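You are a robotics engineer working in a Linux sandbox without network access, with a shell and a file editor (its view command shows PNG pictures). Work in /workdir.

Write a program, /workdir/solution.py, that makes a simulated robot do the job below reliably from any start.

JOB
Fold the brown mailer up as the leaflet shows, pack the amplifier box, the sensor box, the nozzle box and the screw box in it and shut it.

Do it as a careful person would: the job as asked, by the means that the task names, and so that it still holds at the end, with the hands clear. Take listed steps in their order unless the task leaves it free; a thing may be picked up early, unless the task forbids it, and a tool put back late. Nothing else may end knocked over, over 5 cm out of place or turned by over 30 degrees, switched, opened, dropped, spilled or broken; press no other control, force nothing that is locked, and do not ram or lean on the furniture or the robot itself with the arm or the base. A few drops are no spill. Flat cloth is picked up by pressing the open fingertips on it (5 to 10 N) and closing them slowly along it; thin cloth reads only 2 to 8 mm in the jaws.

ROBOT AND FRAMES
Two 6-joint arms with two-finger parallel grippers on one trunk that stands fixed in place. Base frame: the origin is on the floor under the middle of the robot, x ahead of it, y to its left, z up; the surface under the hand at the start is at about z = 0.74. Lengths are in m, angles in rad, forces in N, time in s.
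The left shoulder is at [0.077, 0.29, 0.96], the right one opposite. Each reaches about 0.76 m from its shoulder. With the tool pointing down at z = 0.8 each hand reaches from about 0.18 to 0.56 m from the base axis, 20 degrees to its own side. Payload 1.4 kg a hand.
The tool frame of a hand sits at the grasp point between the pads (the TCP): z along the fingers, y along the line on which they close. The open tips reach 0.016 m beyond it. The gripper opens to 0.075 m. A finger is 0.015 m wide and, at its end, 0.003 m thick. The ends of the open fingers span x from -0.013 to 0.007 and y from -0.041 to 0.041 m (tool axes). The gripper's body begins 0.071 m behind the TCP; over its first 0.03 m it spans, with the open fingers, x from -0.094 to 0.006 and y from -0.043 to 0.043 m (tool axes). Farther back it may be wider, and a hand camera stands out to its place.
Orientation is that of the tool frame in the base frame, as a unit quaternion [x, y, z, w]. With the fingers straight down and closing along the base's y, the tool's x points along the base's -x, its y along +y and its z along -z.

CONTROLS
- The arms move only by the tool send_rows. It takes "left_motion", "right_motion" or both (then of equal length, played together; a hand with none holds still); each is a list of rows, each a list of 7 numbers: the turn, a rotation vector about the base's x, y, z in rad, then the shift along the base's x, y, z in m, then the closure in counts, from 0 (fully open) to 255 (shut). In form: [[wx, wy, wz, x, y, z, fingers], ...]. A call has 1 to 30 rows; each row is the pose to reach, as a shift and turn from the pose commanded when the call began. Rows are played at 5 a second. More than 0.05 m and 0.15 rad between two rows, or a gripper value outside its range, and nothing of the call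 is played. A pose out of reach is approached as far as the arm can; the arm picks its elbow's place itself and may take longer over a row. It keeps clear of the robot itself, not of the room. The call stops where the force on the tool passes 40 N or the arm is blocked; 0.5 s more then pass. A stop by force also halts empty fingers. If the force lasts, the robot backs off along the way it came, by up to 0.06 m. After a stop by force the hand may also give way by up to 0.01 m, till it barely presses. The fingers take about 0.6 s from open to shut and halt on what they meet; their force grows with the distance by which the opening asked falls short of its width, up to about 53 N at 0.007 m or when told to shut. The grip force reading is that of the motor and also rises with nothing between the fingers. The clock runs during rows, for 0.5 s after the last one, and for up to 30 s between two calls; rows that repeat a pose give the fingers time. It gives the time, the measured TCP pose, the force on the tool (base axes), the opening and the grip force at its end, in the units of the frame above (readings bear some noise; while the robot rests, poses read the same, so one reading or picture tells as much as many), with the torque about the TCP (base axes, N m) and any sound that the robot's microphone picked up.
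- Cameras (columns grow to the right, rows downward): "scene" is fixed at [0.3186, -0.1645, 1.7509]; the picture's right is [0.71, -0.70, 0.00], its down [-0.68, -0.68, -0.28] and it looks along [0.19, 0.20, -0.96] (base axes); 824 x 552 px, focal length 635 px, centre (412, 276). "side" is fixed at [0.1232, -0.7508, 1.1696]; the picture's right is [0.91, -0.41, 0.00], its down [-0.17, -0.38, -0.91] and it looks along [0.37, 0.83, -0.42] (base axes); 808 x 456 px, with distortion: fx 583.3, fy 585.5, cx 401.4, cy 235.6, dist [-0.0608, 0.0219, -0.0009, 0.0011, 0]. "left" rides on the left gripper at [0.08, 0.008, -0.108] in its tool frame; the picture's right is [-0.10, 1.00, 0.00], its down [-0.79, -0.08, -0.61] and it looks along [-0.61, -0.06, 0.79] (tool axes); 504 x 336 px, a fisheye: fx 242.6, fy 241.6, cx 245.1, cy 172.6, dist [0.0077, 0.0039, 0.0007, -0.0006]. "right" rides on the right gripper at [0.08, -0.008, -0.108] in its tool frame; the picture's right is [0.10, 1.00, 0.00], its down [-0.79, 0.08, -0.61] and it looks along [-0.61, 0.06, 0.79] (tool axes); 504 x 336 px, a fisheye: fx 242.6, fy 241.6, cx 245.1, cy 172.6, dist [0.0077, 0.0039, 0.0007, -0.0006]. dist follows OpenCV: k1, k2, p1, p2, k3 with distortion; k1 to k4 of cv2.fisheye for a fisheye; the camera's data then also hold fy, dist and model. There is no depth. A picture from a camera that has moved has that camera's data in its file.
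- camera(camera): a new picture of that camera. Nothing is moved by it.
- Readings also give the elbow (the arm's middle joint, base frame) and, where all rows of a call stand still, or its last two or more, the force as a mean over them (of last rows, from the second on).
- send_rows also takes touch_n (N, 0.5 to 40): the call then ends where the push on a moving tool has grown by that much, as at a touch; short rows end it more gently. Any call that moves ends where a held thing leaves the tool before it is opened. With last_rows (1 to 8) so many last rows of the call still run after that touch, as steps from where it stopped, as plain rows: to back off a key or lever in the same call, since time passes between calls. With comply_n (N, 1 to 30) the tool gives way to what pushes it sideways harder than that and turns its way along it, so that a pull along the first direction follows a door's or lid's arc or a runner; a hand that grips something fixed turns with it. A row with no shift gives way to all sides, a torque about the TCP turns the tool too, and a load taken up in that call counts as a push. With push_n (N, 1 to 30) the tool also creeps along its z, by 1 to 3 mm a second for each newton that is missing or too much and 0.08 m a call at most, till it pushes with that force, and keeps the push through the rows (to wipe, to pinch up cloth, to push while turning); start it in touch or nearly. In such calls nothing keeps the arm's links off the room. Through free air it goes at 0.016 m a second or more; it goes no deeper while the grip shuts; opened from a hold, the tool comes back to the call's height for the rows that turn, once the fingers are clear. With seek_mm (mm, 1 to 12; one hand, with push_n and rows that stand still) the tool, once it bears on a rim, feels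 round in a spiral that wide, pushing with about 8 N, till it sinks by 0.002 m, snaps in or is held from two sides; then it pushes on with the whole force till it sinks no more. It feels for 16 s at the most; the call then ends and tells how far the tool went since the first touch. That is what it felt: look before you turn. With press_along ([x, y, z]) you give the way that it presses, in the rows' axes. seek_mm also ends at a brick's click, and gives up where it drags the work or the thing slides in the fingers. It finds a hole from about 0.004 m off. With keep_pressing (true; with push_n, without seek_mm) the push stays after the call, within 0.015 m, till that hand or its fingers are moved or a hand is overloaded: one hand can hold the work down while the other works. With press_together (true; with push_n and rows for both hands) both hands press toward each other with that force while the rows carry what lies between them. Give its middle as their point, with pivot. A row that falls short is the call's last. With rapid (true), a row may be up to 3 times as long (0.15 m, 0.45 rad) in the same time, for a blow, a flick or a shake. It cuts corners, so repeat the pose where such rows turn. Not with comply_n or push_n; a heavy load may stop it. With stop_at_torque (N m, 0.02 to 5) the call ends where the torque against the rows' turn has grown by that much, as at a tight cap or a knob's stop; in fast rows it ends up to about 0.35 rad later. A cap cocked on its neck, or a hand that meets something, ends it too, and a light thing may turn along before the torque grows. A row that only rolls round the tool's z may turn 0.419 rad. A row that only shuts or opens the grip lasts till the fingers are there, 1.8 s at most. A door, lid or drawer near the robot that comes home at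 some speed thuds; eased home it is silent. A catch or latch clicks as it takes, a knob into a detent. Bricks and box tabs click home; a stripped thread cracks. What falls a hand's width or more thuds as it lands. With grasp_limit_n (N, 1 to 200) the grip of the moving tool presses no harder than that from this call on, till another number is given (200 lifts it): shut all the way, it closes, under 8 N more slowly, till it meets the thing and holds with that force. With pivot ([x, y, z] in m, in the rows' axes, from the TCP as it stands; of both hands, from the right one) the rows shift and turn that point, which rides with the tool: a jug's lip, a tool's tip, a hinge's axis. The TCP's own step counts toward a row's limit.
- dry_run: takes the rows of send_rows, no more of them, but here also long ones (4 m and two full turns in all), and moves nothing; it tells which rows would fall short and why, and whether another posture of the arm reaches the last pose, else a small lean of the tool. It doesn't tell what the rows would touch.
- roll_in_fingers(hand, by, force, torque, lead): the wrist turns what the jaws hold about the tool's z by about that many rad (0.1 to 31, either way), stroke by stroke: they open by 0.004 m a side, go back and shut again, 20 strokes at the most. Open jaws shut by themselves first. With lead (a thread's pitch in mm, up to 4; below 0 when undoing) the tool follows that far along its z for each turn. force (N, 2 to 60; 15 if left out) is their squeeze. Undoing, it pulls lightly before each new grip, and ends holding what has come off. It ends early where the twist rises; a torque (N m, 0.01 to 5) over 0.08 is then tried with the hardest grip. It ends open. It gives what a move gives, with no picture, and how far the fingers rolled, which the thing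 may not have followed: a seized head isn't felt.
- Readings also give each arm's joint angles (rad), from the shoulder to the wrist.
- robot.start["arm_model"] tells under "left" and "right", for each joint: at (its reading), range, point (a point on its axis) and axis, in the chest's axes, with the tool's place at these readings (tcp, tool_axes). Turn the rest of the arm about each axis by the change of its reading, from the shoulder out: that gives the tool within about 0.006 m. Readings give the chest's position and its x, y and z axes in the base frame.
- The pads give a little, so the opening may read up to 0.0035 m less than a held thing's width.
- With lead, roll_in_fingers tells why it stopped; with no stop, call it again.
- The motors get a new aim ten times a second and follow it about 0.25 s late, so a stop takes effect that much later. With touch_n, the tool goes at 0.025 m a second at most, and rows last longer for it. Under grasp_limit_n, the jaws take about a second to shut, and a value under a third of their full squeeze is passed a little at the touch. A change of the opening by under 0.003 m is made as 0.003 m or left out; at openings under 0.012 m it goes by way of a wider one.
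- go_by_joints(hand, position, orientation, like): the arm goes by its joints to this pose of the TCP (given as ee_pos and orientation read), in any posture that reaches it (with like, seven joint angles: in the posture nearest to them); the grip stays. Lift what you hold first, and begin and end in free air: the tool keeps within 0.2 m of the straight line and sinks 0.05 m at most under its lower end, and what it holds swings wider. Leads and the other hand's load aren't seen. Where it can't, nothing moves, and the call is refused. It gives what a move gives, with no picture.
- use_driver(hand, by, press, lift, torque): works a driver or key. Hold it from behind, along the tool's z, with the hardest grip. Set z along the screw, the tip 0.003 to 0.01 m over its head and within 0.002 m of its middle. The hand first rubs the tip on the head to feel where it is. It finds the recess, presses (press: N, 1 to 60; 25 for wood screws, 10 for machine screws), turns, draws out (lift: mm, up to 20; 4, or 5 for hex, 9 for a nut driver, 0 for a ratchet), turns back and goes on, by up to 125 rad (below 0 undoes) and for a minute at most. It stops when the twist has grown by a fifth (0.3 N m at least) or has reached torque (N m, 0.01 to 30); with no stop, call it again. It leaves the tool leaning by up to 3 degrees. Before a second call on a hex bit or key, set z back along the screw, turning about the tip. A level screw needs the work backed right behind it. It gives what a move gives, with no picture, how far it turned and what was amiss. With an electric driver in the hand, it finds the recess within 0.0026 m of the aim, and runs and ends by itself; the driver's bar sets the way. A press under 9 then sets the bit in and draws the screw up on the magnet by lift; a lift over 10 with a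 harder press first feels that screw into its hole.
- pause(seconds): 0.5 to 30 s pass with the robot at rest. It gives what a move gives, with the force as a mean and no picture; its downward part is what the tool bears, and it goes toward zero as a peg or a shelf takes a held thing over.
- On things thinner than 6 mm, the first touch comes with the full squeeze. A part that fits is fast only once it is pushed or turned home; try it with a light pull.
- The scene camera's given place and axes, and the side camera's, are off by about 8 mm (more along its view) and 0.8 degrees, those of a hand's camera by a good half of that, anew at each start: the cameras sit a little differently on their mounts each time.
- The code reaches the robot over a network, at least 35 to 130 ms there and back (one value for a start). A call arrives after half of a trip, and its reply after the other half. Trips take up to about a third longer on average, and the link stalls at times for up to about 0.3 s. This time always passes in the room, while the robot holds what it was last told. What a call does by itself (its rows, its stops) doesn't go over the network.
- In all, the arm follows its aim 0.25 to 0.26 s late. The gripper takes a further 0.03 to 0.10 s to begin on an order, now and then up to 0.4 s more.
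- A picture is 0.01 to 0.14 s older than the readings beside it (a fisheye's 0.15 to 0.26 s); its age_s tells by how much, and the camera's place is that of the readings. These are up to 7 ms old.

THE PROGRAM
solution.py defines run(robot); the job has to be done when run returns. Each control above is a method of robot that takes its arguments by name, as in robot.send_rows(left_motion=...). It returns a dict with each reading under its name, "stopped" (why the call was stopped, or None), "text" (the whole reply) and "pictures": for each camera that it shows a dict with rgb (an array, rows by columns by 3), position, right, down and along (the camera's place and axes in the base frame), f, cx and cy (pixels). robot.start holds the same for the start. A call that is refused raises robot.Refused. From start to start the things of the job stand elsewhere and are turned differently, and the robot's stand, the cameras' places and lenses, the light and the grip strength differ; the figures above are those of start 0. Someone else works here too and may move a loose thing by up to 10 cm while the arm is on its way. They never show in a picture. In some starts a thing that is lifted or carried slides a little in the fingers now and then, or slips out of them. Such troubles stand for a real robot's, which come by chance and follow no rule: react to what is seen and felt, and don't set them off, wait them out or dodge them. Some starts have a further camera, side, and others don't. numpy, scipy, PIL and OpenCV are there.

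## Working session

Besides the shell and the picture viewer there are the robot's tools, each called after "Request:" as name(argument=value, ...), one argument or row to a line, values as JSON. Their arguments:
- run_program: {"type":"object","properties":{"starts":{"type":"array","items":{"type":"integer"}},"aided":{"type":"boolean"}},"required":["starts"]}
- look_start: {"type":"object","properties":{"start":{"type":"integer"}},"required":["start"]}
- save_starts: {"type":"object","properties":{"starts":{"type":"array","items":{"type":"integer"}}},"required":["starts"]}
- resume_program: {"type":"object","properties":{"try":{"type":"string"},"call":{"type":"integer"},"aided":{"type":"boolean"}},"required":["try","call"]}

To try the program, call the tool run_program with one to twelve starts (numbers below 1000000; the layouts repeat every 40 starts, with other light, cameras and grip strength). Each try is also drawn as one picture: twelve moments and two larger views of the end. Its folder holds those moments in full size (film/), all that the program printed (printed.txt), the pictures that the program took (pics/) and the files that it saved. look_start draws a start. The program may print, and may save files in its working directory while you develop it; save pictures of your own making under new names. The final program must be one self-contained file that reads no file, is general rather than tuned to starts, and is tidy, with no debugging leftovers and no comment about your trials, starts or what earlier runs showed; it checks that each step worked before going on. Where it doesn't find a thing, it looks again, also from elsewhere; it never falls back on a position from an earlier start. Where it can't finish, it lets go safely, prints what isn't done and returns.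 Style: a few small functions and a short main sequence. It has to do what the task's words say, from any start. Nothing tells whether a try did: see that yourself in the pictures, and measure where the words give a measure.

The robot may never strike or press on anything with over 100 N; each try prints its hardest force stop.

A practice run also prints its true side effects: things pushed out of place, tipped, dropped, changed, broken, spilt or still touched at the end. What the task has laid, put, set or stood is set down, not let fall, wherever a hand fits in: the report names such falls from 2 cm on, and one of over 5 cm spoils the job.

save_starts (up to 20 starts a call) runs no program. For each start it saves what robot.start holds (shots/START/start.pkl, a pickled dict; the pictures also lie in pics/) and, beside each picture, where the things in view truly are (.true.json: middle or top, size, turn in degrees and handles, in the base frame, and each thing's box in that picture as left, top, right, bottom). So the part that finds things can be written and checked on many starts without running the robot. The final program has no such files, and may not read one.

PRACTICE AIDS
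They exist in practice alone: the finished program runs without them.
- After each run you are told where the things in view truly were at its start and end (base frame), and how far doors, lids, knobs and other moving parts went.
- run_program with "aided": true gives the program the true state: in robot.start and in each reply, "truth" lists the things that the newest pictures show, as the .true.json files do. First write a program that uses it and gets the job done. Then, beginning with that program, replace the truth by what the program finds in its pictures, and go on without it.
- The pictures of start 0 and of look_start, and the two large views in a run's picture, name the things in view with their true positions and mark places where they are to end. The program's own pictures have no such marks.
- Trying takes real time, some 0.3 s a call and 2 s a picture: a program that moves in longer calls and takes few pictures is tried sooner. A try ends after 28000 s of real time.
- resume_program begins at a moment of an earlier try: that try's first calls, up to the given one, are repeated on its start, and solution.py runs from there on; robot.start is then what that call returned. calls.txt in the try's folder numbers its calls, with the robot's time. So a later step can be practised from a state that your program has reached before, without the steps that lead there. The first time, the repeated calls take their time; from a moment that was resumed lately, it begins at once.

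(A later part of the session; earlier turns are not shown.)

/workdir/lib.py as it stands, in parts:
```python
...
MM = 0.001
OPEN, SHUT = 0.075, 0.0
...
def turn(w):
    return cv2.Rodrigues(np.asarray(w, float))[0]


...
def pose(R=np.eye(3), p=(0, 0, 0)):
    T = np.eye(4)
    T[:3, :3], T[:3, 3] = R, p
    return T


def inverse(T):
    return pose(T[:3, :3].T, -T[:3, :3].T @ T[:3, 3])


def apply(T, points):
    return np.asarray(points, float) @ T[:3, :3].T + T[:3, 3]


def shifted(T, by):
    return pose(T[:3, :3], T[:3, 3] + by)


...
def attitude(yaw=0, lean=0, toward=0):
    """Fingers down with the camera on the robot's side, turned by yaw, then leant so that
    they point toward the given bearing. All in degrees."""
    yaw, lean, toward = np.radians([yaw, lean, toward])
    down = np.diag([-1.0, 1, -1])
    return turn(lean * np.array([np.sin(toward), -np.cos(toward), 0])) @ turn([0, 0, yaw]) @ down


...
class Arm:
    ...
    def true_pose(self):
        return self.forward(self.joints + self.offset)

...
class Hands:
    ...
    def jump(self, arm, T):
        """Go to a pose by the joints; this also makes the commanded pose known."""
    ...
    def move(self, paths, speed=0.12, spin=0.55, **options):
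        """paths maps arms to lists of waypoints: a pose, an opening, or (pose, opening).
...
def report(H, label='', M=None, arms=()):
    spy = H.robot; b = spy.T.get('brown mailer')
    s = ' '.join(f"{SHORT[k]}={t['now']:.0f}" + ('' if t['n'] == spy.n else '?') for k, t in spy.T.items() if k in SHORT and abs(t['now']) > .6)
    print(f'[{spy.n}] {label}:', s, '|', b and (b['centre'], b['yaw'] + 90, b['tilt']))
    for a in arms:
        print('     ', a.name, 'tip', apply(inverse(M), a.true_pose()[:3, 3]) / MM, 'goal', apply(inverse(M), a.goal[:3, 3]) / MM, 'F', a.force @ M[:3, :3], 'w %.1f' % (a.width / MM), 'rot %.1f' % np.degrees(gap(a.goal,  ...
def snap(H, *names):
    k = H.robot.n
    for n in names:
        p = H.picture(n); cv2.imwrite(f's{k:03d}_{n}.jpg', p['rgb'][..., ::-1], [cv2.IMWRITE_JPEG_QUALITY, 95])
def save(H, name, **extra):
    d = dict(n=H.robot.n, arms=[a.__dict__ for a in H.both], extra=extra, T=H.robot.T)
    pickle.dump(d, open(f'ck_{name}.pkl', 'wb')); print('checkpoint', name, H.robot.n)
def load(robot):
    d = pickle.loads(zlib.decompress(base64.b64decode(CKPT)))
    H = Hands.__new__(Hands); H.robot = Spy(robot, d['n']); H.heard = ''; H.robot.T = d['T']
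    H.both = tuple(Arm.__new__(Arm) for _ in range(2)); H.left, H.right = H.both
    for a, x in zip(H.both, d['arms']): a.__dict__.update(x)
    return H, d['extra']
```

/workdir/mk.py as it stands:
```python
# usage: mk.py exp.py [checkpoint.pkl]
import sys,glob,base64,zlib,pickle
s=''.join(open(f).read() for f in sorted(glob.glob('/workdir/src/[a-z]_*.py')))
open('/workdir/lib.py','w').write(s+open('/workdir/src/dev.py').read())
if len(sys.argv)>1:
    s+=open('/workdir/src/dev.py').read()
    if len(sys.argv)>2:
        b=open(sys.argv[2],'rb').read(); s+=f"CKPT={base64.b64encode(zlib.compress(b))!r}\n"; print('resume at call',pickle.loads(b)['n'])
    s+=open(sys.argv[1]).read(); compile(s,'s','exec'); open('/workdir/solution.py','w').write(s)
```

Request:
resume_program(
  try="007_start8",
  call=45,
  aided=true,
)

```text
start 8: the program ran to its end; ended at 72 s after 30 calls; force stops 0; side effects: parcel is still touched; picture: runs/009_start8/film.png
truly, at the start (base frame, m): brown mailer middle [0.401, 0.007, 0.741], turned -88.0 degrees; amplifier box middle [0.462, 0.265, 0.749], turned 133.0 degrees; brown mailer inside top [0.405, 0.007, 0.743], turned -88.0 degrees; sensor box middle [0.324, 0.325, 0.749], turned 123.0 degrees; nozzle box middle [0.532, -0.334, 0.749], turned -128.0 degrees; screw box middle [0.513, -0.239, 0.749], turned -66.0 degrees; brown mailer left front ear middle [0.315, 0.118, 0.741], turned to -0.0 degrees (shut 90.0, open 0.0); brown mailer left wall top middle [0.396, 0.162, 0.741], turned to 0.0 degrees (shut 90.0, open 0.0); brown mailer left inner wall middle [0.395, 0.194, 0.741], turned to 0.0 degrees (shut 90.0, open 0.0); brown mailer left outer wall middle [0.397, 0.13, 0.741], turned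 to -0.0 degrees (shut 90.0, open 0.0); brown mailer front wall middle [0.318, 0.005, 0.741], turned to 0.0 degrees (shut 90.0, open 0.0); brown mailer left back ear middle [0.479, 0.123, 0.741], turned to 0.0 degrees (shut 90.0, open 0.0); brown mailer back wall middle [0.484, 0.01, 0.741], turned to -0.0 degrees (shut 90.0, open 0.0); blue t-shirt middle [0.478, -0.602, 0.73], its own corners (two of the hem, then the upper outer ends) [[0.555, -0.418, 0.722], [0.627, -0.493, 0.722], [0.454, -0.602, 0.733], [0.508, -0.618, 0.729]], the middle of its top edge [0.684, -0.715, 0.732], 29% lying open; brown mailer right front ear middle [0.322, -0.109, 0.741], turned to -0.0 degrees (shut 90.0, open 0.0); brown mailer left lid wing middle [0.562, 0.115, 0.741], turned to 0.0 degrees (shut 90.0, open 0.0)
truly, at the end (base frame, m): brown mailer middle [0.406, 0.009, 0.741], turned -91.0 degrees; amplifier box middle [0.474, 0.231, 0.749], turned 133.0 degrees; brown mailer inside top [0.41, 0.009, 0.743], turned -91.0 degrees; sensor box middle [0.324, 0.325, 0.749], turned 123.0 degrees; nozzle box middle [0.532, -0.334, 0.749], turned -128.0 degrees; screw box middle [0.513, -0.239, 0.749], turned -66.0 degrees; brown mailer left front ear middle [0.325, 0.124, 0.742], turned to 0.1 degrees (shut 90.0, open 0.0); brown mailer front wall middle [0.323, 0.01, 0.742], turned to 0.2 degrees (shut 90.0, open 0.0); brown mailer back wall middle [0.489, 0.008, 0.741], turned to 0.0 degrees (shut 90.0, open 0.0); brown mailer right outer wall middle [0.404, -0.113, 0.742], turned to 0.0 degrees (shut 90.0, open 0.0); brown mailer left outer wall middle [0.407, 0.132, 0.742], turned to 0.1 degrees (shut 90.0, open 0.0); brown mailer right front ear middle [0.323, -0.103, 0.742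], turned to 0.0 degrees (shut 90.0, open 0.0); brown mailer right back ear middle [0.486, -0.105, 0.742], turned to 0.0 degrees (shut 90.0, open 0.0); brown mailer left wall top middle [0.408, 0.164, 0.742], turned to 0.0 degrees (shut 90.0, open 0.0); brown mailer right wall top middle [0.404, -0.145, 0.742], turned to -0.0 degrees (shut 90.0, open 0.0); brown mailer left inner wall middle [0.408, 0.196, 0.742], turned to 0.0 degrees (shut 90.0, open 0.0)
truly, parts that move: brown mailer left front ear turns from 90 (shut) to 0 (open) degrees: -0 at the start, -0 to 0.1 on the way, 0.1 at the end; brown mailer left wall top turns from 90 (shut) to 0 (open) degrees: 0 at the start, 0 to 0 on the way, 0 at the end; brown mailer left inner wall turns from 90 (shut) to 0 (open) degrees: 0 at the start, 0 to 0 on the way, 0 at the end; brown mailer left outer wall turns from 90 (shut) to 0 (open) degrees: -0 at the start, -0 to 0.1 on the way, 0.1 at the end; brown mailer front wall turns from 90 (shut) to 0 (open) degrees: 0 at the start, 0 to 0.2 on the way, 0.2 at the end; brown mailer left back ear turns from 90 (shut) to 0 (open) degrees: 0 at the start, 0 to 0 on the way, 0 at the end; brown mailer back wall turns from 90 (shut) to 0 (open) degrees: -0 at the start, -0 to -0 on the way, 0 at the end; brown mailer right front ear turns from 90 (shut) to 0 (open) degrees: -0 at the start, -0 to -0 on the way, 0 at the end
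[48] hold:  | ([0.401, 0.007, 0.741], 2.0, 0)
      right tip [ -4.2 -16.7  -1.3] goal [  0. -20. -30.] F [-8.6 -5.7 13.4] w 0.0 rot 1.0
ydir [ 0.   0.3 -0.9]
[51] spat 228 0 -> [ -2.1 226.4   9.5] [-5.2 -2.7  6.9]:  | ([0.401, 0.007, 0.741], 2.0, 0)
[52] spat 222 -2 -> [  0.5 222.7  10.6] [2.8 6.7 3.6]:  | ([0.401, 0.007, 0.741], 2.0, 0)
[53] spat 212 -2 -> [  3.5 212.6  10.5] [2.  4.2 3. ]:  | ([0.401, 0.007, 0.741], 2.0, 0)
[54] spat 200 -2 -> [  4.5 201.1  10.6] [4.4 5.2 0.7]:  | ([0.401, 0.007, 0.741], 2.0, 0)
[57] spat 190 -2 -> [  4.3 191.6  10.2] [2.7 3.7 1.6]:  | ([0.401, 0.007, 0.741], 2.0, 0)
[58] spat 190 5 -> [  2.3 189.1  10.9] [ 2.1  2.3 -1.5]:  | ([0.401, 0.007, 0.741], 2.0, 0)
[59] spat 190 15 -> [ -5.3 187.3  16.5] [ 2.7  2.5 -2.6]:  | ([0.401, 0.007, 0.741], 2.0, 0)
[60] spat 190 30 -> [ -5.5 187.4  30.9] [ 2.6  1.1 -2.5]:  | ([0.401, 0.007, 0.741], 2.0, 0)
[63] away:  | ([0.401, 0.007, 0.741], 2.0, 0)
[67] down:  | ([0.401, 0.007, 0.741], 2.0, 0)
      left tip [-118.7   76.4   -1.6] goal [-116.   75.   -2.] F [-1.1  0.9  4.1] w 0.0 rot 0.3
[68] in-100 -2:  | ([0.401, 0.007, 0.741], 2.0, 0)
      left tip [-113.3   76.7   -1.3] goal [-100.   75.   -2.] F [-6.   1.8  5.2] w 0.0 rot 2.3
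[69] in-80 -2:  | ([0.401, 0.007, 0.741], 2.0, 0)
      left tip [-111.8   78.3   -1.7] goal [-80.  75.  -2.] F [-10.4   1.2   8.6] w 0.0 rot 6.4
[70] in-80 4:  | ([0.405, 0.009, 0.741], -1.0, 0)
      left tip [-104.6   82.1    0.2] goal [-80.  75.   4.] F [-4.9  0.9 -1.7] w 0.0 rot 5.7
[71] in-80 10:  | ([0.406, 0.009, 0.741], -1.0, 0)
      left tip [-103.4   82.3    1.2] goal [-80.  75.  10.] F [-3.9 -0.  -3.1] w 0.0 rot 5.5
[72] in-78 20:  | ([0.406, 0.009, 0.741], -1.0, 0)
      left tip [-84.9  76.7  16.2] goal [-78.  75.  20.] F [-0.9 -0.7 -3.1] w 0.0 rot 2.0
[73] in-70 30:  | ([0.406, 0.009, 0.741], -1.0, 0)
      left tip [-72.9  73.6  27.4] goal [-70.  75.  30.] F [-0.3  0.1 -3.3] w 0.0 rot 1.4
```

```bash
cd /workdir
cat > exp.py <<'E'
def run(robot):
    H,X=load(robot); L,R=H.both; M=X['M']
    P=lambda u,v,z,*att,w=0: M@pose(attitude(*att),MM*np.array([u,v,z]))@pose(p=[0,w*MM,0])
    def mv(p,lab,**k):
        H.move(p,**k); report(H,lab,M,list(p))
    H.move({L:[SHUT]})
    ar=(0,10,-90)
    H.jump(L,P(-20,20,40,*ar)); mv({L:[P(-20,20,-30,*ar)]},'hold',speed=.05)
    al=(0,70,90); k=dict(w=39)
    H.jump(R,P(-40,-228,30,*al,**k)); snap(H,'right'); 
    for v,z in ((228,0),(222,-2),(212,-2),(200,-2),(190,-2),(190,5),(190,15),(190,30)):
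        H.move({R:[P(-40,-v,z,*al,**k)]},speed=.015); report(H,f'spat {v} {z} -> {apply(inverse(M)@R.true_pose(),[0,-k["w"]*MM,0])/MM} {R.force}')
        if (v,z) in((200,-2),(190,30)): snap(H,'right','scene')
    H.move({R:[P(-40,-240,40,*al,**k),P(-40,-240,90,*al,**k)]},speed=.05); report(H,'away')
    H.move({L:[P(-20,20,40,*ar),P(0,80,40,0,20,-90)],R:[SHUT]}); H.jump(R,P(0,-80,40,0,20,90))
    mv({L:[P(0,80,-10,0,20,-90),P(-85,80,-10,0,20,-90),P(-85,80,40,0,20,-90)],R:[P(0,-80,-10,0,20,90),P(-85,-80,-10,0,20,90),P(-85,-80,40,0,20,90)]},'drag',speed=.05)
    snap(H,'scene','left'); save(H,'drag',M=M)
E
python3 mk.py exp.py runs/007_start8/ck_cal.pkl
```

```text
resume at call 45
```

Request:
resume_program(
  try="007_start8",
  call=45,
  aided=true,
)

```text
start 8: the program ran to its end; ended at 66 s after 23 calls; force stops 0; side effects: none; picture: runs/010_start8/film.png
truly, at the start (base frame, m): brown mailer middle [0.401, 0.007, 0.741], turned -88.0 degrees; amplifier box middle [0.462, 0.265, 0.749], turned 133.0 degrees; brown mailer inside top [0.405, 0.007, 0.743], turned -88.0 degrees; sensor box middle [0.324, 0.325, 0.749], turned 123.0 degrees; nozzle box middle [0.532, -0.334, 0.749], turned -128.0 degrees; screw box middle [0.513, -0.239, 0.749], turned -66.0 degrees; brown mailer left front ear middle [0.315, 0.118, 0.741], turned to -0.0 degrees (shut 90.0, open 0.0); brown mailer left wall top middle [0.396, 0.162, 0.741], turned to 0.0 degrees (shut 90.0, open 0.0); brown mailer left inner wall middle [0.395, 0.194, 0.741], turned to 0.0 degrees (shut 90.0, open 0.0); brown mailer left outer wall middle [0.397, 0.13, 0.741], turned to -0.0 degrees (shut 90.0, open 0.0); brown mailer front wall middle [0.318, 0.005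, 0.741], turned to 0.0 degrees (shut 90.0, open 0.0); brown mailer left back ear middle [0.479, 0.123, 0.741], turned to 0.0 degrees (shut 90.0, open 0.0); brown mailer back wall middle [0.484, 0.01, 0.741], turned to -0.0 degrees (shut 90.0, open 0.0); blue t-shirt middle [0.478, -0.602, 0.73], its own corners (two of the hem, then the upper outer ends) [[0.555, -0.418, 0.722], [0.627, -0.493, 0.722], [0.454, -0.602, 0.733], [0.508, -0.618, 0.729]], the middle of its top edge [0.684, -0.715, 0.732], 29% lying open; brown mailer right front ear middle [0.322, -0.109, 0.741], turned to -0.0 degrees (shut 90.0, open 0.0); brown mailer left lid wing middle [0.562, 0.115, 0.741], turned to 0.0 degrees (shut 90.0, open 0.0)
truly, at the end (base frame, m): brown mailer middle [0.353, 0.008, 0.742], turned -89.0 degrees; amplifier box middle [0.462, 0.265, 0.749], turned 133.0 degrees; brown mailer inside top [0.357, 0.008, 0.743], turned -89.0 degrees; sensor box middle [0.324, 0.325, 0.749], turned 123.0 degrees; nozzle box middle [0.532, -0.334, 0.749], turned -128.0 degrees; screw box middle [0.513, -0.239, 0.749], turned -66.0 degrees; brown mailer right outer wall middle [0.356, -0.115, 0.742], turned to 0.1 degrees (shut 90.0, open 0.0); brown mailer left front ear middle [0.27, 0.12, 0.742], turned to 0.1 degrees (shut 90.0, open 0.0); brown mailer right front ear middle [0.274, -0.108, 0.742], turned to 0.0 degrees (shut 90.0, open 0.0); brown mailer left outer wall middle [0.351, 0.13, 0.742], turned to 0.0 degrees (shut 90.0, open 0.0); brown mailer right wall top middle [0.356, -0.147, 0.742], turned to 0.1 degrees (shut 90.0, open 0.0); brown mailer left wall top middle [0.351, 0.162, 0.742], turned to 0.0 degrees (shut 90.0, open 0.0); brown mailer front wall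 middle [0.271, 0.006, 0.742], turned to 0.1 degrees (shut 90.0, open 0.0); brown mailer right inner wall middle [0.357, -0.179, 0.742], turned to 0.2 degrees (shut 90.0, open 0.0); brown mailer left inner wall middle [0.35, 0.194, 0.742], turned to 0.0 degrees (shut 90.0, open 0.0); brown mailer right back ear middle [0.437, -0.105, 0.742], turned to 0.0 degrees (shut 90.0, open 0.0)
truly, parts that move: brown mailer left front ear turns from 90 (shut) to 0 (open) degrees: -0 at the start, -0 to 0.1 on the way, 0.1 at the end; brown mailer left wall top turns from 90 (shut) to 0 (open) degrees: 0 at the start, 0 to 0 on the way, 0 at the end; brown mailer left inner wall turns from 90 (shut) to 0 (open) degrees: 0 at the start, 0 to 0 on the way, 0 at the end; brown mailer left outer wall turns from 90 (shut) to 0 (open) degrees: -0 at the start, -0 to 0.1 on the way, 0 at the end; brown mailer front wall turns from 90 (shut) to 0 (open) degrees: 0 at the start, 0 to 0.1 on the way, 0.1 at the end; brown mailer left back ear turns from 90 (shut) to 0 (open) degrees: 0 at the start, 0 to 0 on the way, 0 at the end; brown mailer back wall turns from 90 (shut) to 0 (open) degrees: -0 at the start, -0 to -0 on the way, -0 at the end; brown mailer right front ear turns from 90 (shut) to 0 (open) degrees: -0 at the start, -0 to -0 on the way, 0 at the end
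[48] hold:  | ([0.401, 0.007, 0.741], 2.0, 0)
      left tip [-24.   16.9  -2.1] goal [-20.  20. -30.] F [-4.4  4.3 16.3] w 0.0 rot 1.5
[51] spat 228 0 -> [ -39.9 -227.4   -0.1] [-3.1  2.2  2. ]:  | ([0.401, 0.007, 0.741], 2.0, 0)
[52] spat 222 -2 -> [ -41.1 -223.7   -1. ] [ 2.9 -3.5 -0.4]:  | ([0.401, 0.007, 0.741], 2.0, 0)
[53] spat 212 -2 -> [ -39.6 -216.6   -0.8] [ 2.8 -6.3 -1.5]:  | ([0.401, 0.007, 0.741], 2.0, 0)
[54] spat 200 -2 -> [ -31.8 -215.6   -0.8] [  2.7 -11.8   0.8]:  | ([0.401, 0.007, 0.741], 2.0, 0)
[57] spat 190 -2 -> [ -31.9 -211.    -0.7] [  2.  -14.3   1.6]:  | ([0.401, 0.011, 0.741], 1.0, 0)
[58] spat 190 5 -> [ -34.3 -211.3   -0.9] [  1.7 -11.2  -0.7]:  | ([0.401, 0.011, 0.741], 1.0, 0)
[59] spat 190 15 -> [ -36.2 -210.7    2.8] [  2.8 -10.7  -3.3]: Ri=1 Rt=1 | ([0.401, 0.011, 0.741], 1.0, 0)
[60] spat 190 30 -> [ -36.3 -208.5   19. ] [ 3.2 -8.7 -1.8]: Ri=8 Rt=8 Ro=1 | ([0.401, 0.011, 0.741], 1.0, 0)
[63] away:  | ([0.401, 0.011, 0.741], 1.0, 0)
[66] drag:  | ([0.353, 0.008, 0.742], 1.0, 0)
      left tip [-85.6  80.7  38.5] goal [-85.  80.  40.] F [-0.3  0.3 -3.8] w 0.0 rot 0.3
      right tip [-84.8 -79.7  39.7] goal [-85. -80.  40.] F [ 1.3 -0.3 -4.3] w 0.0 rot 0.3
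checkpoint drag 68
```

```bash
cd /workdir; cat > exp.py <<'E'
def run(robot):
    H,X=load(robot); L,R=H.both; M=shifted(X['M'],[-.048,.001,0])@pose(turn([0,0,-.017]))
    P=lambda u,v,z,*att,w=0: M@pose(attitude(*att),MM*np.array([u,v,z]))@pose(p=[0,w*MM,0])
    def mv(p,lab,**k):
        H.move(p,**k); report(H,lab,M,list(p))
    ar=(0,25,90)
    H.move({R:[P(25,-65,40,*ar)],L:[P(-130,90,60,-90,25,-20)]}); mv({R:[P(25,-65,-25,*ar)]},'hold',speed=.05)
    al=(-90,25,-20)
    H.move({L:[P(-125,70,20,*al),P(-125,70,-15,*al)]},speed=.05); snap(H,'left'); 
    arc=lambda a,r: P(-54-r*np.cos(np.radians(a)),70,1.5+r*np.sin(np.radians(a)),*al)
    mv({L:[P(-106,70,-15,*al)]},'under',speed=.03)
    for a in (0,10,20,30,45):
        mv({L:[arc(a,48)]},f'arc{a}',speed=.02)
    snap(H,'left','side')
    H.move({L:[arc(20,50),arc(0,52)]},speed=.05); report(H,'back from 45')
    for top in (70,90,110,130,150):
        mv({L:[arc(a,46) for a in range(20,top+1,10)]},f'to {top}',speed=.05)
        if top in(90,150): snap(H,'left','side')
        H.move({L:[arc(a,46) for a in range(top-10,9,-10)]},speed=.05); report(H,'   released')
    H.robot.pause(seconds=10); report(H,'10s'); snap(H,'left','side')
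E
python3 mk.py exp.py runs/010_start8/ck_drag.pkl
```

```text
resume at call 68
```

Request:
resume_program(
  try="010_start8",
  call=23,
  aided=true,
)

```text
start 8: the program ran to its end; ended at 72 s after 30 calls; force stops 0; side effects: none; picture: runs/011_start8/film.png
truly, at the start (base frame, m): brown mailer middle [0.401, 0.007, 0.741], turned -88.0 degrees; amplifier box middle [0.462, 0.265, 0.749], turned 133.0 degrees; brown mailer inside top [0.405, 0.007, 0.743], turned -88.0 degrees; sensor box middle [0.324, 0.325, 0.749], turned 123.0 degrees; nozzle box middle [0.532, -0.334, 0.749], turned -128.0 degrees; screw box middle [0.513, -0.239, 0.749], turned -66.0 degrees; brown mailer left front ear middle [0.315, 0.118, 0.741], turned to -0.0 degrees (shut 90.0, open 0.0); brown mailer left wall top middle [0.396, 0.162, 0.741], turned to 0.0 degrees (shut 90.0, open 0.0); brown mailer left inner wall middle [0.395, 0.194, 0.741], turned to 0.0 degrees (shut 90.0, open 0.0); brown mailer left outer wall middle [0.397, 0.13, 0.741], turned to -0.0 degrees (shut 90.0, open 0.0); brown mailer front wall middle [0.318, 0.005, 0.741], turned to 0.0 degrees (shut 90.0, open 0.0); brown mailer left back ear middle [0.479, 0.123, 0.741], turned to 0.0 degrees (shut 90.0, open 0.0); brown mailer back wall middle [0.484, 0.01, 0.741], turned to -0.0 degrees (shut 90.0, open 0.0); blue t-shirt middle [0.478, -0.602, 0.73], its own corners (two of the hem, then the upper outer ends) [[0.555, -0.418, 0.722], [0.627, -0.493, 0.722], [0.454, -0.602, 0.733], [0.508, -0.618, 0.729]], the middle of its top edge [0.684, -0.715, 0.732], 29% lying open; brown mailer right front ear middle [0.322, -0.109, 0.741], turned to -0.0 degrees (shut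 90.0, open 0.0); brown mailer left lid wing middle [0.562, 0.115, 0.741], turned to 0.0 degrees (shut 90.0, open 0.0)
truly, at the end (base frame, m): brown mailer middle [0.401, 0.007, 0.741], turned -88.0 degrees; amplifier box middle [0.462, 0.265, 0.749], turned 133.0 degrees; brown mailer inside top [0.405, 0.007, 0.743], turned -88.0 degrees; sensor box middle [0.324, 0.325, 0.749], turned 123.0 degrees; nozzle box middle [0.532, -0.334, 0.749], turned -128.0 degrees; screw box middle [0.513, -0.239, 0.749], turned -66.0 degrees; brown mailer left front ear middle [0.315, 0.118, 0.741], turned to -0.0 degrees (shut 90.0, open 0.0); brown mailer left outer wall middle [0.397, 0.13, 0.741], turned to -0.0 degrees (shut 90.0, open 0.0); brown mailer left wall top middle [0.396, 0.162, 0.741], turned to 0.0 degrees (shut 90.0, open 0.0); brown mailer left inner wall middle [0.395, 0.194, 0.741], turned to 0.0 degrees (shut 90.0, open 0.0); brown mailer front wall middle [0.318, 0.005, 0.741], turned to 0.0 degrees (shut 90.0, open 0.0); brown mailer left back ear middle [0.479, 0.123, 0.741], turned to 0.0 degrees (shut 90.0, open 0.0); brown mailer back wall middle [0.484, 0.01, 0.741], turned to -0.0 degrees (shut 90.0, open 0.0); brown mailer right front ear middle [0.322, -0.109, 0.741], turned to -0.0 degrees (shut 90.0, open 0.0); brown mailer left lid wing middle [0.562, 0.115, 0.741], turned to 0.0 degrees (shut 90.0, open 0.0); brown mailer right outer wall middle [0.404, -0.115, 0.741], turned to -0.0 degrees (shut 90.0, open 0.0)
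truly, parts that move: brown mailer left front ear turns from 90 (shut) to 0 (open) degrees: -0 at the start, -0 to -0 on the way, -0 at the end; brown mailer left wall top turns from 90 (shut) to 0 (open) degrees: 0 at the start, 0 to 0 on the way, 0 at the end; brown mailer left inner wall turns from 90 (shut) to 0 (open) degrees: 0 at the start, 0 to 0 on the way, 0 at the end; brown mailer left outer wall turns from 90 (shut) to 0 (open) degrees: -0 at the start, -0 to -0 on the way, -0 at the end; brown mailer front wall turns from 90 (shut) to 0 (open) degrees: 0 at the start, 0 to 0 on the way, 0 at the end; brown mailer left back ear turns from 90 (shut) to 0 (open) degrees: 0 at the start, 0 to 0 on the way, 0 at the end; brown mailer back wall turns from 90 (shut) to 0 (open) degrees: -0 at the start, -0 to -0 on the way, -0 at the end; brown mailer right front ear turns from 90 (shut) to 0 (open) degrees: -0 at the start, -0 to -0 on the way, -0 at the end
[70] hold:  | ([0.401, 0.007, 0.741], 2.0, 0)
      right tip [ -65.9 -436.7  136.8] goal [ 25. -65. -25.] F [-1.9  2.   2.4] w 0.0 rot 21.7
  TXT 71 ["left hand out of reach, approached as far as the arm can: row 6 (row 6: the arm would meet the robot's body; short by 0.009 m and 0.017 rad)"]
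[73] under:  | ([0.401, 0.007, 0.741], 2.0, 0)
      left tip [-25.8 123.8  64.4] goal [-106.   70.  -15.] F [-2.2  1.9  2. ] w 0.0 rot 42.4
[74] arc0:  | ([0.401, 0.007, 0.741], 2.0, 0)
      left tip [-21.2 120.1  81.1] goal [-102.    70.     1.5] F [ 0.4 -1.3 -3.5] w 0.0 rot 42.3
[75] arc10:  | ([0.401, 0.007, 0.741], 2.0, 0)
      left tip [-20.5 121.4  88.4] goal [-101.3   70.     9.8] F [-1.3 -0.1 -3.3] w 0.0 rot 42.4
[76] arc20:  | ([0.401, 0.007, 0.741], 2.0, 0)
      left tip [-18.5 121.   97.2] goal [-99.1  70.   17.9] F [-0.3  1.2 -2.3] w 0.0 rot 42.4
[77] arc30:  | ([0.401, 0.007, 0.741], 2.0, 0)
      left tip [-15.3 122.1 103.5] goal [-95.6  70.   25.5] F [-0.1  0.2 -3.4] w 0.0 rot 42.5
[78] arc45:  | ([0.401, 0.007, 0.741], 2.0, 0)
      left tip [ -7.5 121.2 114.5] goal [-87.9  70.   35.4] F [-0.1  0.1 -3. ] w 0.0 rot 42.3
[81] back from 45:  | ([0.401, 0.007, 0.741], 2.0, 0)
[82] to 70:  | ([0.401, 0.007, 0.741], 2.0, 0)
      left tip [ 10.8 122.7 123.1] goal [-69.7  70.   44.7] F [ 0.2  0.4 -4.2] w 0.0 rot 42.0
[83]    released:  | ([0.401, 0.007, 0.741], 2.0, 0)
[84] to 90:  | ([0.401, 0.007, 0.741], 2.0, 0)
      left tip [ 24.8 125.8 125.1] goal [-54.   70.   47.5] F [-2.4  2.9  1.4] w 0.0 rot 42.2
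[87]    released:  | ([0.401, 0.007, 0.741], 2.0, 0)
[88] to 110:  | ([0.401, 0.007, 0.741], 2.0, 0)
      left tip [ 41.4 124.5 122.7] goal [-38.3  70.   44.7] F [-2.   4.1  0.6] w 0.0 rot 42.4
[89]    released:  | ([0.401, 0.007, 0.741], 2.0, 0)
[90] to 130:  | ([0.401, 0.007, 0.741], 2.0, 0)
      left tip [ 54.9 124.5 114.8] goal [-24.4  70.   36.7] F [-4.7  5.4  1.9] w 0.0 rot 42.2
[91]    released:  | ([0.401, 0.007, 0.741], 2.0, 0)
[92] to 150:  | ([0.401, 0.007, 0.741], 2.0, 0)
      left tip [ 65.5 124.8 102. ] goal [-14.2  70.   24.5] F [-2.9  3.4  1.7] w 0.0 rot 42.3
[95]    released:  | ([0.401, 0.007, 0.741], 2.0, 0)
[96] 10s:  | ([0.401, 0.007, 0.741], 2.0, 0)
```

```bash
cd /workdir; ls; cat exp.py; wc -l src/*.py
```

```text
cal0.py
exp.py
geo.py
lib.py
log8.pkl
mk.py
mont.py
pics
runs
shots
solution.py
src
start0
t.py
v
def run(robot):
    H,X=load(robot); L,R=H.both; M=shifted(X['M'],[-.048,.001,0])@pose(turn([0,0,-.017]))
    P=lambda u,v,z,*att,w=0: M@pose(attitude(*att),MM*np.array([u,v,z]))@pose(p=[0,w*MM,0])
    def mv(p,lab,**k):
        H.move(p,**k); report(H,lab,M,list(p))
    ar=(0,25,90)
    H.move({R:[P(25,-65,40,*ar)],L:[P(-130,90,60,-90,25,-20)]}); mv({R:[P(25,-65,-25,*ar)]},'hold',speed=.05)
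    al=(-90,25,-20)
    H.move({L:[P(-125,70,20,*al),P(-125,70,-15,*al)]},speed=.05); snap(H,'left'); 
    arc=lambda a,r: P(-54-r*np.cos(np.radians(a)),70,1.5+r*np.sin(np.radians(a)),*al)
    mv({L:[P(-106,70,-15,*al)]},'under',speed=.03)
    for a in (0,10,20,30,45):
        mv({L:[arc(a,48)]},f'arc{a}',speed=.02)
    snap(H,'left','side')
    H.move({L:[arc(20,50),arc(0,52)]},speed=.05); report(H,'back from 45')
    for top in (70,90,110,130,150):
        mv({L:[arc(a,46) for a in range(20,top+1,10)]},f'to {top}',speed=.05)
        if top in(90,150): snap(H,'left','side')
        H.move({L:[arc(a,46) for a in range(top-10,9,-10)]},speed=.05); report(H,'   released')
    H.robot.pause(seconds=10); report(H,'10s'); snap(H,'left','side')
   96 src/a_math.py
  175 src/b_arm.py
  137 src/c_vision.py
  124 src/d_calib.py
   43 src/dev.py
   30 src/kin.py
  605 total
```

```bash
cd /workdir; cat src/a_math.py src/b_arm.py src/dev.py mk.py
```

```text
"""Fold a roll-end mailer with two arms, pack four small boxes in it and shut it.

Poses are 4x4 matrices. A hand's pose is that of the point between its fingertips.
The mailer's frame lies under the middle of its floor: u toward the lid, v to the left, z up.
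"""
import cv2
import numpy as np
from scipy.ndimage import map_coordinates
from scipy.optimize import least_squares
from scipy.spatial.transform import Rotation

TABLE = 0.74
CARD = 0.003
TIP = 0.016
MM = 0.001
OPEN, SHUT = 0.075, 0.0
SIDES = {"left": 1, "right": -1}


class Failed(Exception):
    """A step could not be done."""


# ---------------------------------------------------------------- geometry

def unit(v):
    return np.asarray(v, float) / np.linalg.norm(v)


def turn(w):
    return cv2.Rodrigues(np.asarray(w, float))[0]


def turn_of(R):
    return Rotation.from_matrix(R).as_rotvec()


def pose(R=np.eye(3), p=(0, 0, 0)):
    T = np.eye(4)
    T[:3, :3], T[:3, 3] = R, p
    return T


def inverse(T):
    return pose(T[:3, :3].T, -T[:3, :3].T @ T[:3, 3])


def apply(T, points):
    return np.asarray(points, float) @ T[:3, :3].T + T[:3, 3]


def shifted(T, by):
    return pose(T[:3, :3], T[:3, 3] + by)


def flat(x, y, yaw):
    """The pose of a thing that lies on the table."""
    return pose(turn([0, 0, yaw]), [x, y, TABLE])


def yaw_of(T):
    return np.arctan2(T[1, 0], T[0, 0])


def wrap(angle, period=2 * np.pi):
    return (angle + period / 2) % period - period / 2


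def about(point, axis, angle):
    R = turn(unit(axis) * angle)
    return pose(R, point - R @ np.asarray(point, float))


def between(A, B, t):
    R = turn(t * turn_of(B[:3, :3] @ A[:3, :3].T)) @ A[:3, :3]
    return pose(R, A[:3, 3] + t * (B[:3, 3] - A[:3, 3]))


def gap(A, B):
    """Distance and angle between two poses."""
    return np.linalg.norm(B[:3, 3] - A[:3, 3]), np.linalg.norm(turn_of(B[:3, :3] @ A[:3, :3].T))


def square(R):
    u, _, v = np.linalg.svd(np.asarray(R, float))
    return u @ v


def attitude(yaw=0, lean=0, toward=0):
    """Fingers down with the camera on the robot's side, turned by yaw, then leant so that
    they point toward the given bearing. All in degrees."""
    yaw, lean, toward = np.radians([yaw, lean, toward])
    down = np.diag([-1.0, 1, -1])
    return turn(lean * np.array([np.sin(toward), -np.cos(toward), 0])) @ turn([0, 0, yaw]) @ down


# ---------------------------------------------------------------- arms

JOINTS = [0, 1, 3, 4, 5, 6]
TO_TIP = pose(p=[0, 0, TIP])


class Arm:
    """One arm: its kinematics, what is known of its errors, and what it was last told."""

    def __init__(self, name, start):
        model, chest = start["arm_model"][name], np.array(start["chest position"])
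        self.name, self.side = name, SIDES[name]
        self.home = np.array(model["at"])[JOINTS]
        self.limits = np.array(model["range"])[JOINTS]
        self.points = np.array(model["point"])[JOINTS] + chest
        self.axes = np.array([unit(model["axis"][j]) for j in JOINTS])
        self.tool = pose(square(np.transpose(model["tool_axes"])), model["tcp"] + chest) @ TO_TIP
        self.offset, self.base = np.zeros(6), np.zeros(3)
        self.friction, self.sag = np.radians([0.2, 0.78, 0.45, 0.4, 0.45, 0.35]), np.zeros(6)
        self.lead, self.lens = np.zeros(6), None
        self.read(start)
        self.opening = self.width
        self.rebase()

    def read(self, reply):
        n = self.name
        self.reading = pose(Rotation.from_quat(reply[n + "_orientation"]).as_matrix(),
                            reply[n + "_ee_pos"]) @ TO_TIP
        self.joints = np.array(reply[n + "_joint angles"])[JOINTS]
        self.width = reply[n + "_gripper_width"]
        self.force = np.array(reply.get(n + "_mean force", reply[n + "_force"]))

    def rebase(self):
        """Take the place where the arm is for the one it was told to go to."""
        self.aim, self.lead = self.reading, np.zeros(6)
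        self.goal_joints = self.joints + self.offset
        self.goal = self.true_pose()

    def chain(self, q):
        """The tips' pose, and each joint's axis and a point on it."""
        R, t, axes, points = np.eye(3), np.zeros(3), [], []
        for axis, point, angle in zip(self.axes, self.points, q - self.home):
            axes.append(R @ axis)
            points.append(R @ point + t)
            r = turn(axis * angle)
            t, R = t + R @ (point - r @ point), R @ r
        return pose(R, t) @ self.tool, np.array(axes), np.array(points)

    def forward(self, q):
        return shifted(self.chain(q)[0], self.base)

    def true_pose(self):
        return self.forward(self.joints + self.offset)

    def solve(self, T, q=None, margin=0.02):
        """Joint angles for a true pose, and by how much they miss it."""
        q = self.goal_joints if q is None else q
        low, high = (self.limits + self.offset[:, None] + [margin, -margin]).T
        for _ in range(40):
            now, axes, points = self.chain(q)
            error = np.r_[T[:3, 3] - self.base - now[:3, 3],
                          0.1 * turn_of(T[:3, :3] @ now[:3, :3].T)]
            if np.linalg.norm(error) < 5e-5:
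                break
            J = np.r_[np.cross(axes, now[:3, 3] - points).T, 0.1 * axes.T]
            for _ in range(2):
                step = J.T @ np.linalg.solve(J @ J.T + 2e-5 * np.eye(6), error)
                J = J * ~(((q <= low) & (step < 0)) | ((q >= high) & (step > 0)))
            new = np.clip(q + step * min(1, 0.4 / (np.abs(step).max() + 1e-9)), low, high)
            if np.abs(new - q).max() < 1e-4:
                break
            q = new
        return q, np.linalg.norm(error)

    def order(self, q):
        """The pose to command so that the joints come to q, each led by its friction."""
        self.lead = np.clip(self.lead + 3 * (q - self.goal_joints), -self.friction, self.friction)
        self.goal_joints = q
        told = q - self.offset + self.lead + self.sag
        return self.chain(np.clip(told, *(self.limits + [0.004, -0.004]).T))[0]


def row_between(start, T, opening):
    shift = (T @ inverse(TO_TIP))[:3, 3] - (start @ inverse(TO_TIP))[:3, 3]
    counts = np.clip(255 * (1 - opening / OPEN), 0, 255)
    return [*map(float, turn_of(T[:3, :3] @ start[:3, :3].T)), *map(float, shift), float(counts)]


class Hands:
    """Moves both arms along paths of true poses."""

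    def __init__(self, robot):
        self.robot = robot
        self.left, self.right = (Arm(name, robot.start) for name in SIDES)
        self.both = self.left, self.right
        self.heard = ""

    def other(self, arm):
        return self.right if arm is self.left else self.left

    def take(self, reply):
        for arm in self.both:
            arm.read(reply)
        self.heard += reply["text"]
        return reply

    def picture(self, name):
        return self.robot.camera(camera=name)["pictures"][name]

    def jump(self, arm, T):
        """Go to a pose by the joints; this also makes the commanded pose known."""
        q, _ = arm.solve(T)
        aim = arm.order(q)
        tcp = aim @ inverse(TO_TIP)
        like = np.insert(q - arm.offset, 2, 0)
        reply = self.take(self.robot.go_by_joints(
            hand=arm.name, position=tcp[:3, 3].tolist(), like=like.tolist(),
            orientation=Rotation.from_matrix(tcp[:3, :3]).as_quat().tolist()))
        arm.aim, arm.goal = aim, T
        return reply

    def move(self, paths, speed=0.12, spin=0.55, **options):
        """paths maps arms to lists of waypoints: a pose, an opening, or (pose, opening).
        The arms pass their waypoints together. Returns why they were stopped, if they were."""
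        steps = {arm: [] for arm in paths}
        last = {arm: (arm.goal, arm.opening) for arm in paths}
        for i in range(max(map(len, paths.values()))):
            ahead, count = {}, 1
            for arm, path in paths.items():
                ahead[arm] = waypoint(path[i], *last[arm]) if i < len(path) else last[arm]
                distance, angle = gap(last[arm][0], ahead[arm][0])
                count = max(count, 5 * distance / speed, 5 * angle / spin,
                            abs(last[arm][1] - ahead[arm][1]) / 0.02)
            count = int(np.ceil(count - 1e-6))
            for arm, (T, opening) in ahead.items():
                A, before = last[arm]
                steps[arm] += [(between(A, T, k / count), before + (opening - before) * k / count)
                               for k in range(1, count + 1)]
            last = ahead
        return self.play(steps, **options)

    def play(self, steps, **options):
        rows = {arm: [] for arm in steps}
        previous = {arm: (arm.aim, arm.opening) for arm in steps}
        for i in range(len(next(iter(steps.values())))):
            now = {}
            for arm in steps:
                arm.goal, opening = steps[arm][i]
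                now[arm] = arm.order(arm.solve(arm.goal)[0]), opening
            parts = max(int(np.ceil(max(d / 0.042, a / 0.14, 1e-6)))
                        for d, a in (gap(previous[arm][0], now[arm][0]) for arm in steps))
            for arm in steps:
                rows[arm] += [(between(previous[arm][0], now[arm][0], k / parts), now[arm][1])
                              for k in range(1, parts + 1)]
            previous = now
        for first in range(0, len(next(iter(rows.values()))), 30):
            batch = {arm: rows[arm][first:first + 30] for arm in rows}
            reply = self.take(self.robot.send_rows(**options, **{
                arm.name + "_motion": [row_between(arm.aim, *row) for row in batch[arm]]
                for arm in batch}))
            for arm in batch:
                arm.aim, arm.opening = batch[arm][-1]
            if reply["stopped"]:
                for arm in batch:
                    arm.rebase()
                return reply["stopped"]
        return None


def waypoint(item, T, opening):
    if isinstance(item, tuple):
        return item
    return (T, item) if np.isscalar(item) else (item, opening)


# ---- dev only
import pickle, base64, zlib
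np.set_printoptions(precision=1, suppress=True, linewidth=200)
class Spy:
    def __init__(s, robot, n=0):
        s.r, s.n, s.start, s.Refused, s.T, s.log, s.last = robot, n, robot.start, robot.Refused, {}, [], robot.start
        s.note(robot.start)
    def note(s, r):
        for t in r.get('truth', []): s.T[t['name'].replace('brown mailer ', '')] = dict(t, n=s.n)
    def __getattr__(s, k):
        def f(**a):
            s.n += 1
            r = getattr(s.r, k)(**a); s.note(r)
            if 'left_force' in r: s.last = r
            if r.get('stopped'): print('  STOP', s.n, k, r['stopped'])
            odd = [l for l in r['text'].split('\n') if k != 'camera' and not l.startswith(('left_', 'right_', 'chest', 'time_s', 'left joints', 'right joints'))]
            if odd: print('  TXT', s.n, odd)
            return r
        return f
SHORT = {'front wall':'F','back wall':'B','lid':'lid','tuck flap':'flap'}
for _s in ('left','right'):
    for _a,_b in (('front ear','fe'),('back ear','be'),('outer wall','o'),('wall top','t'),('inner wall','i'),('lid wing','w')): SHORT[_s+' '+_a]=_s[0].upper()+_b
def true_mailer(spy):
    b = spy.T['brown mailer']; return flat(*b['centre'][:2], np.radians(b['yaw'] + 90))
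def report(H, label='', M=None, arms=()):
    spy = H.robot; b = spy.T.get('brown mailer')
    s = ' '.join(f"{SHORT[k]}={t['now']:.0f}" + ('' if t['n'] == spy.n else '?') for k, t in spy.T.items() if k in SHORT and abs(t['now']) > .6)
    print(f'[{spy.n}] {label}:', s, '|', b and (b['centre'], b['yaw'] + 90, b['tilt']))
    for a in arms:
        print('     ', a.name, 'tip', apply(inverse(M), a.true_pose()[:3, 3]) / MM, 'goal', apply(inverse(M), a.goal[:3, 3]) / MM, 'F', a.force @ M[:3, :3], 'w %.1f' % (a.width / MM), 'rot %.1f' % np.degrees(gap(a.goal, a.true_pose())[1]))
def snap(H, *names):
    k = H.robot.n
    for n in names:
        p = H.picture(n); cv2.imwrite(f's{k:03d}_{n}.jpg', p['rgb'][..., ::-1], [cv2.IMWRITE_JPEG_QUALITY, 95])
def save(H, name, **extra):
    d = dict(n=H.robot.n, arms=[a.__dict__ for a in H.both], extra=extra, T=H.robot.T)
    pickle.dump(d, open(f'ck_{name}.pkl', 'wb')); print('checkpoint', name, H.robot.n)
def load(robot):
    d = pickle.loads(zlib.decompress(base64.b64decode(CKPT)))
    H = Hands.__new__(Hands); H.robot = Spy(robot, d['n']); H.heard = ''; H.robot.T = d['T']
    H.both = tuple(Arm.__new__(Arm) for _ in range(2)); H.left, H.right = H.both
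    for a, x in zip(H.both, d['arms']): a.__dict__.update(x)
    return H, d['extra']
# usage: mk.py exp.py [checkpoint.pkl]
import sys,glob,base64,zlib,pickle
s=''.join(open(f).read() for f in sorted(glob.glob('/workdir/src/[a-z]_*.py')))
open('/workdir/lib.py','w').write(s+open('/workdir/src/dev.py').read())
if len(sys.argv)>1:
    s+=open('/workdir/src/dev.py').read()
    if len(sys.argv)>2:
        b=open(sys.argv[2],'rb').read(); s+=f"CKPT={base64.b64encode(zlib.compress(b))!r}\n"; print('resume at call',pickle.loads(b)['n'])
    s+=open(sys.argv[1]).read(); compile(s,'s','exec'); open('/workdir/solution.py','w').write(s)
```

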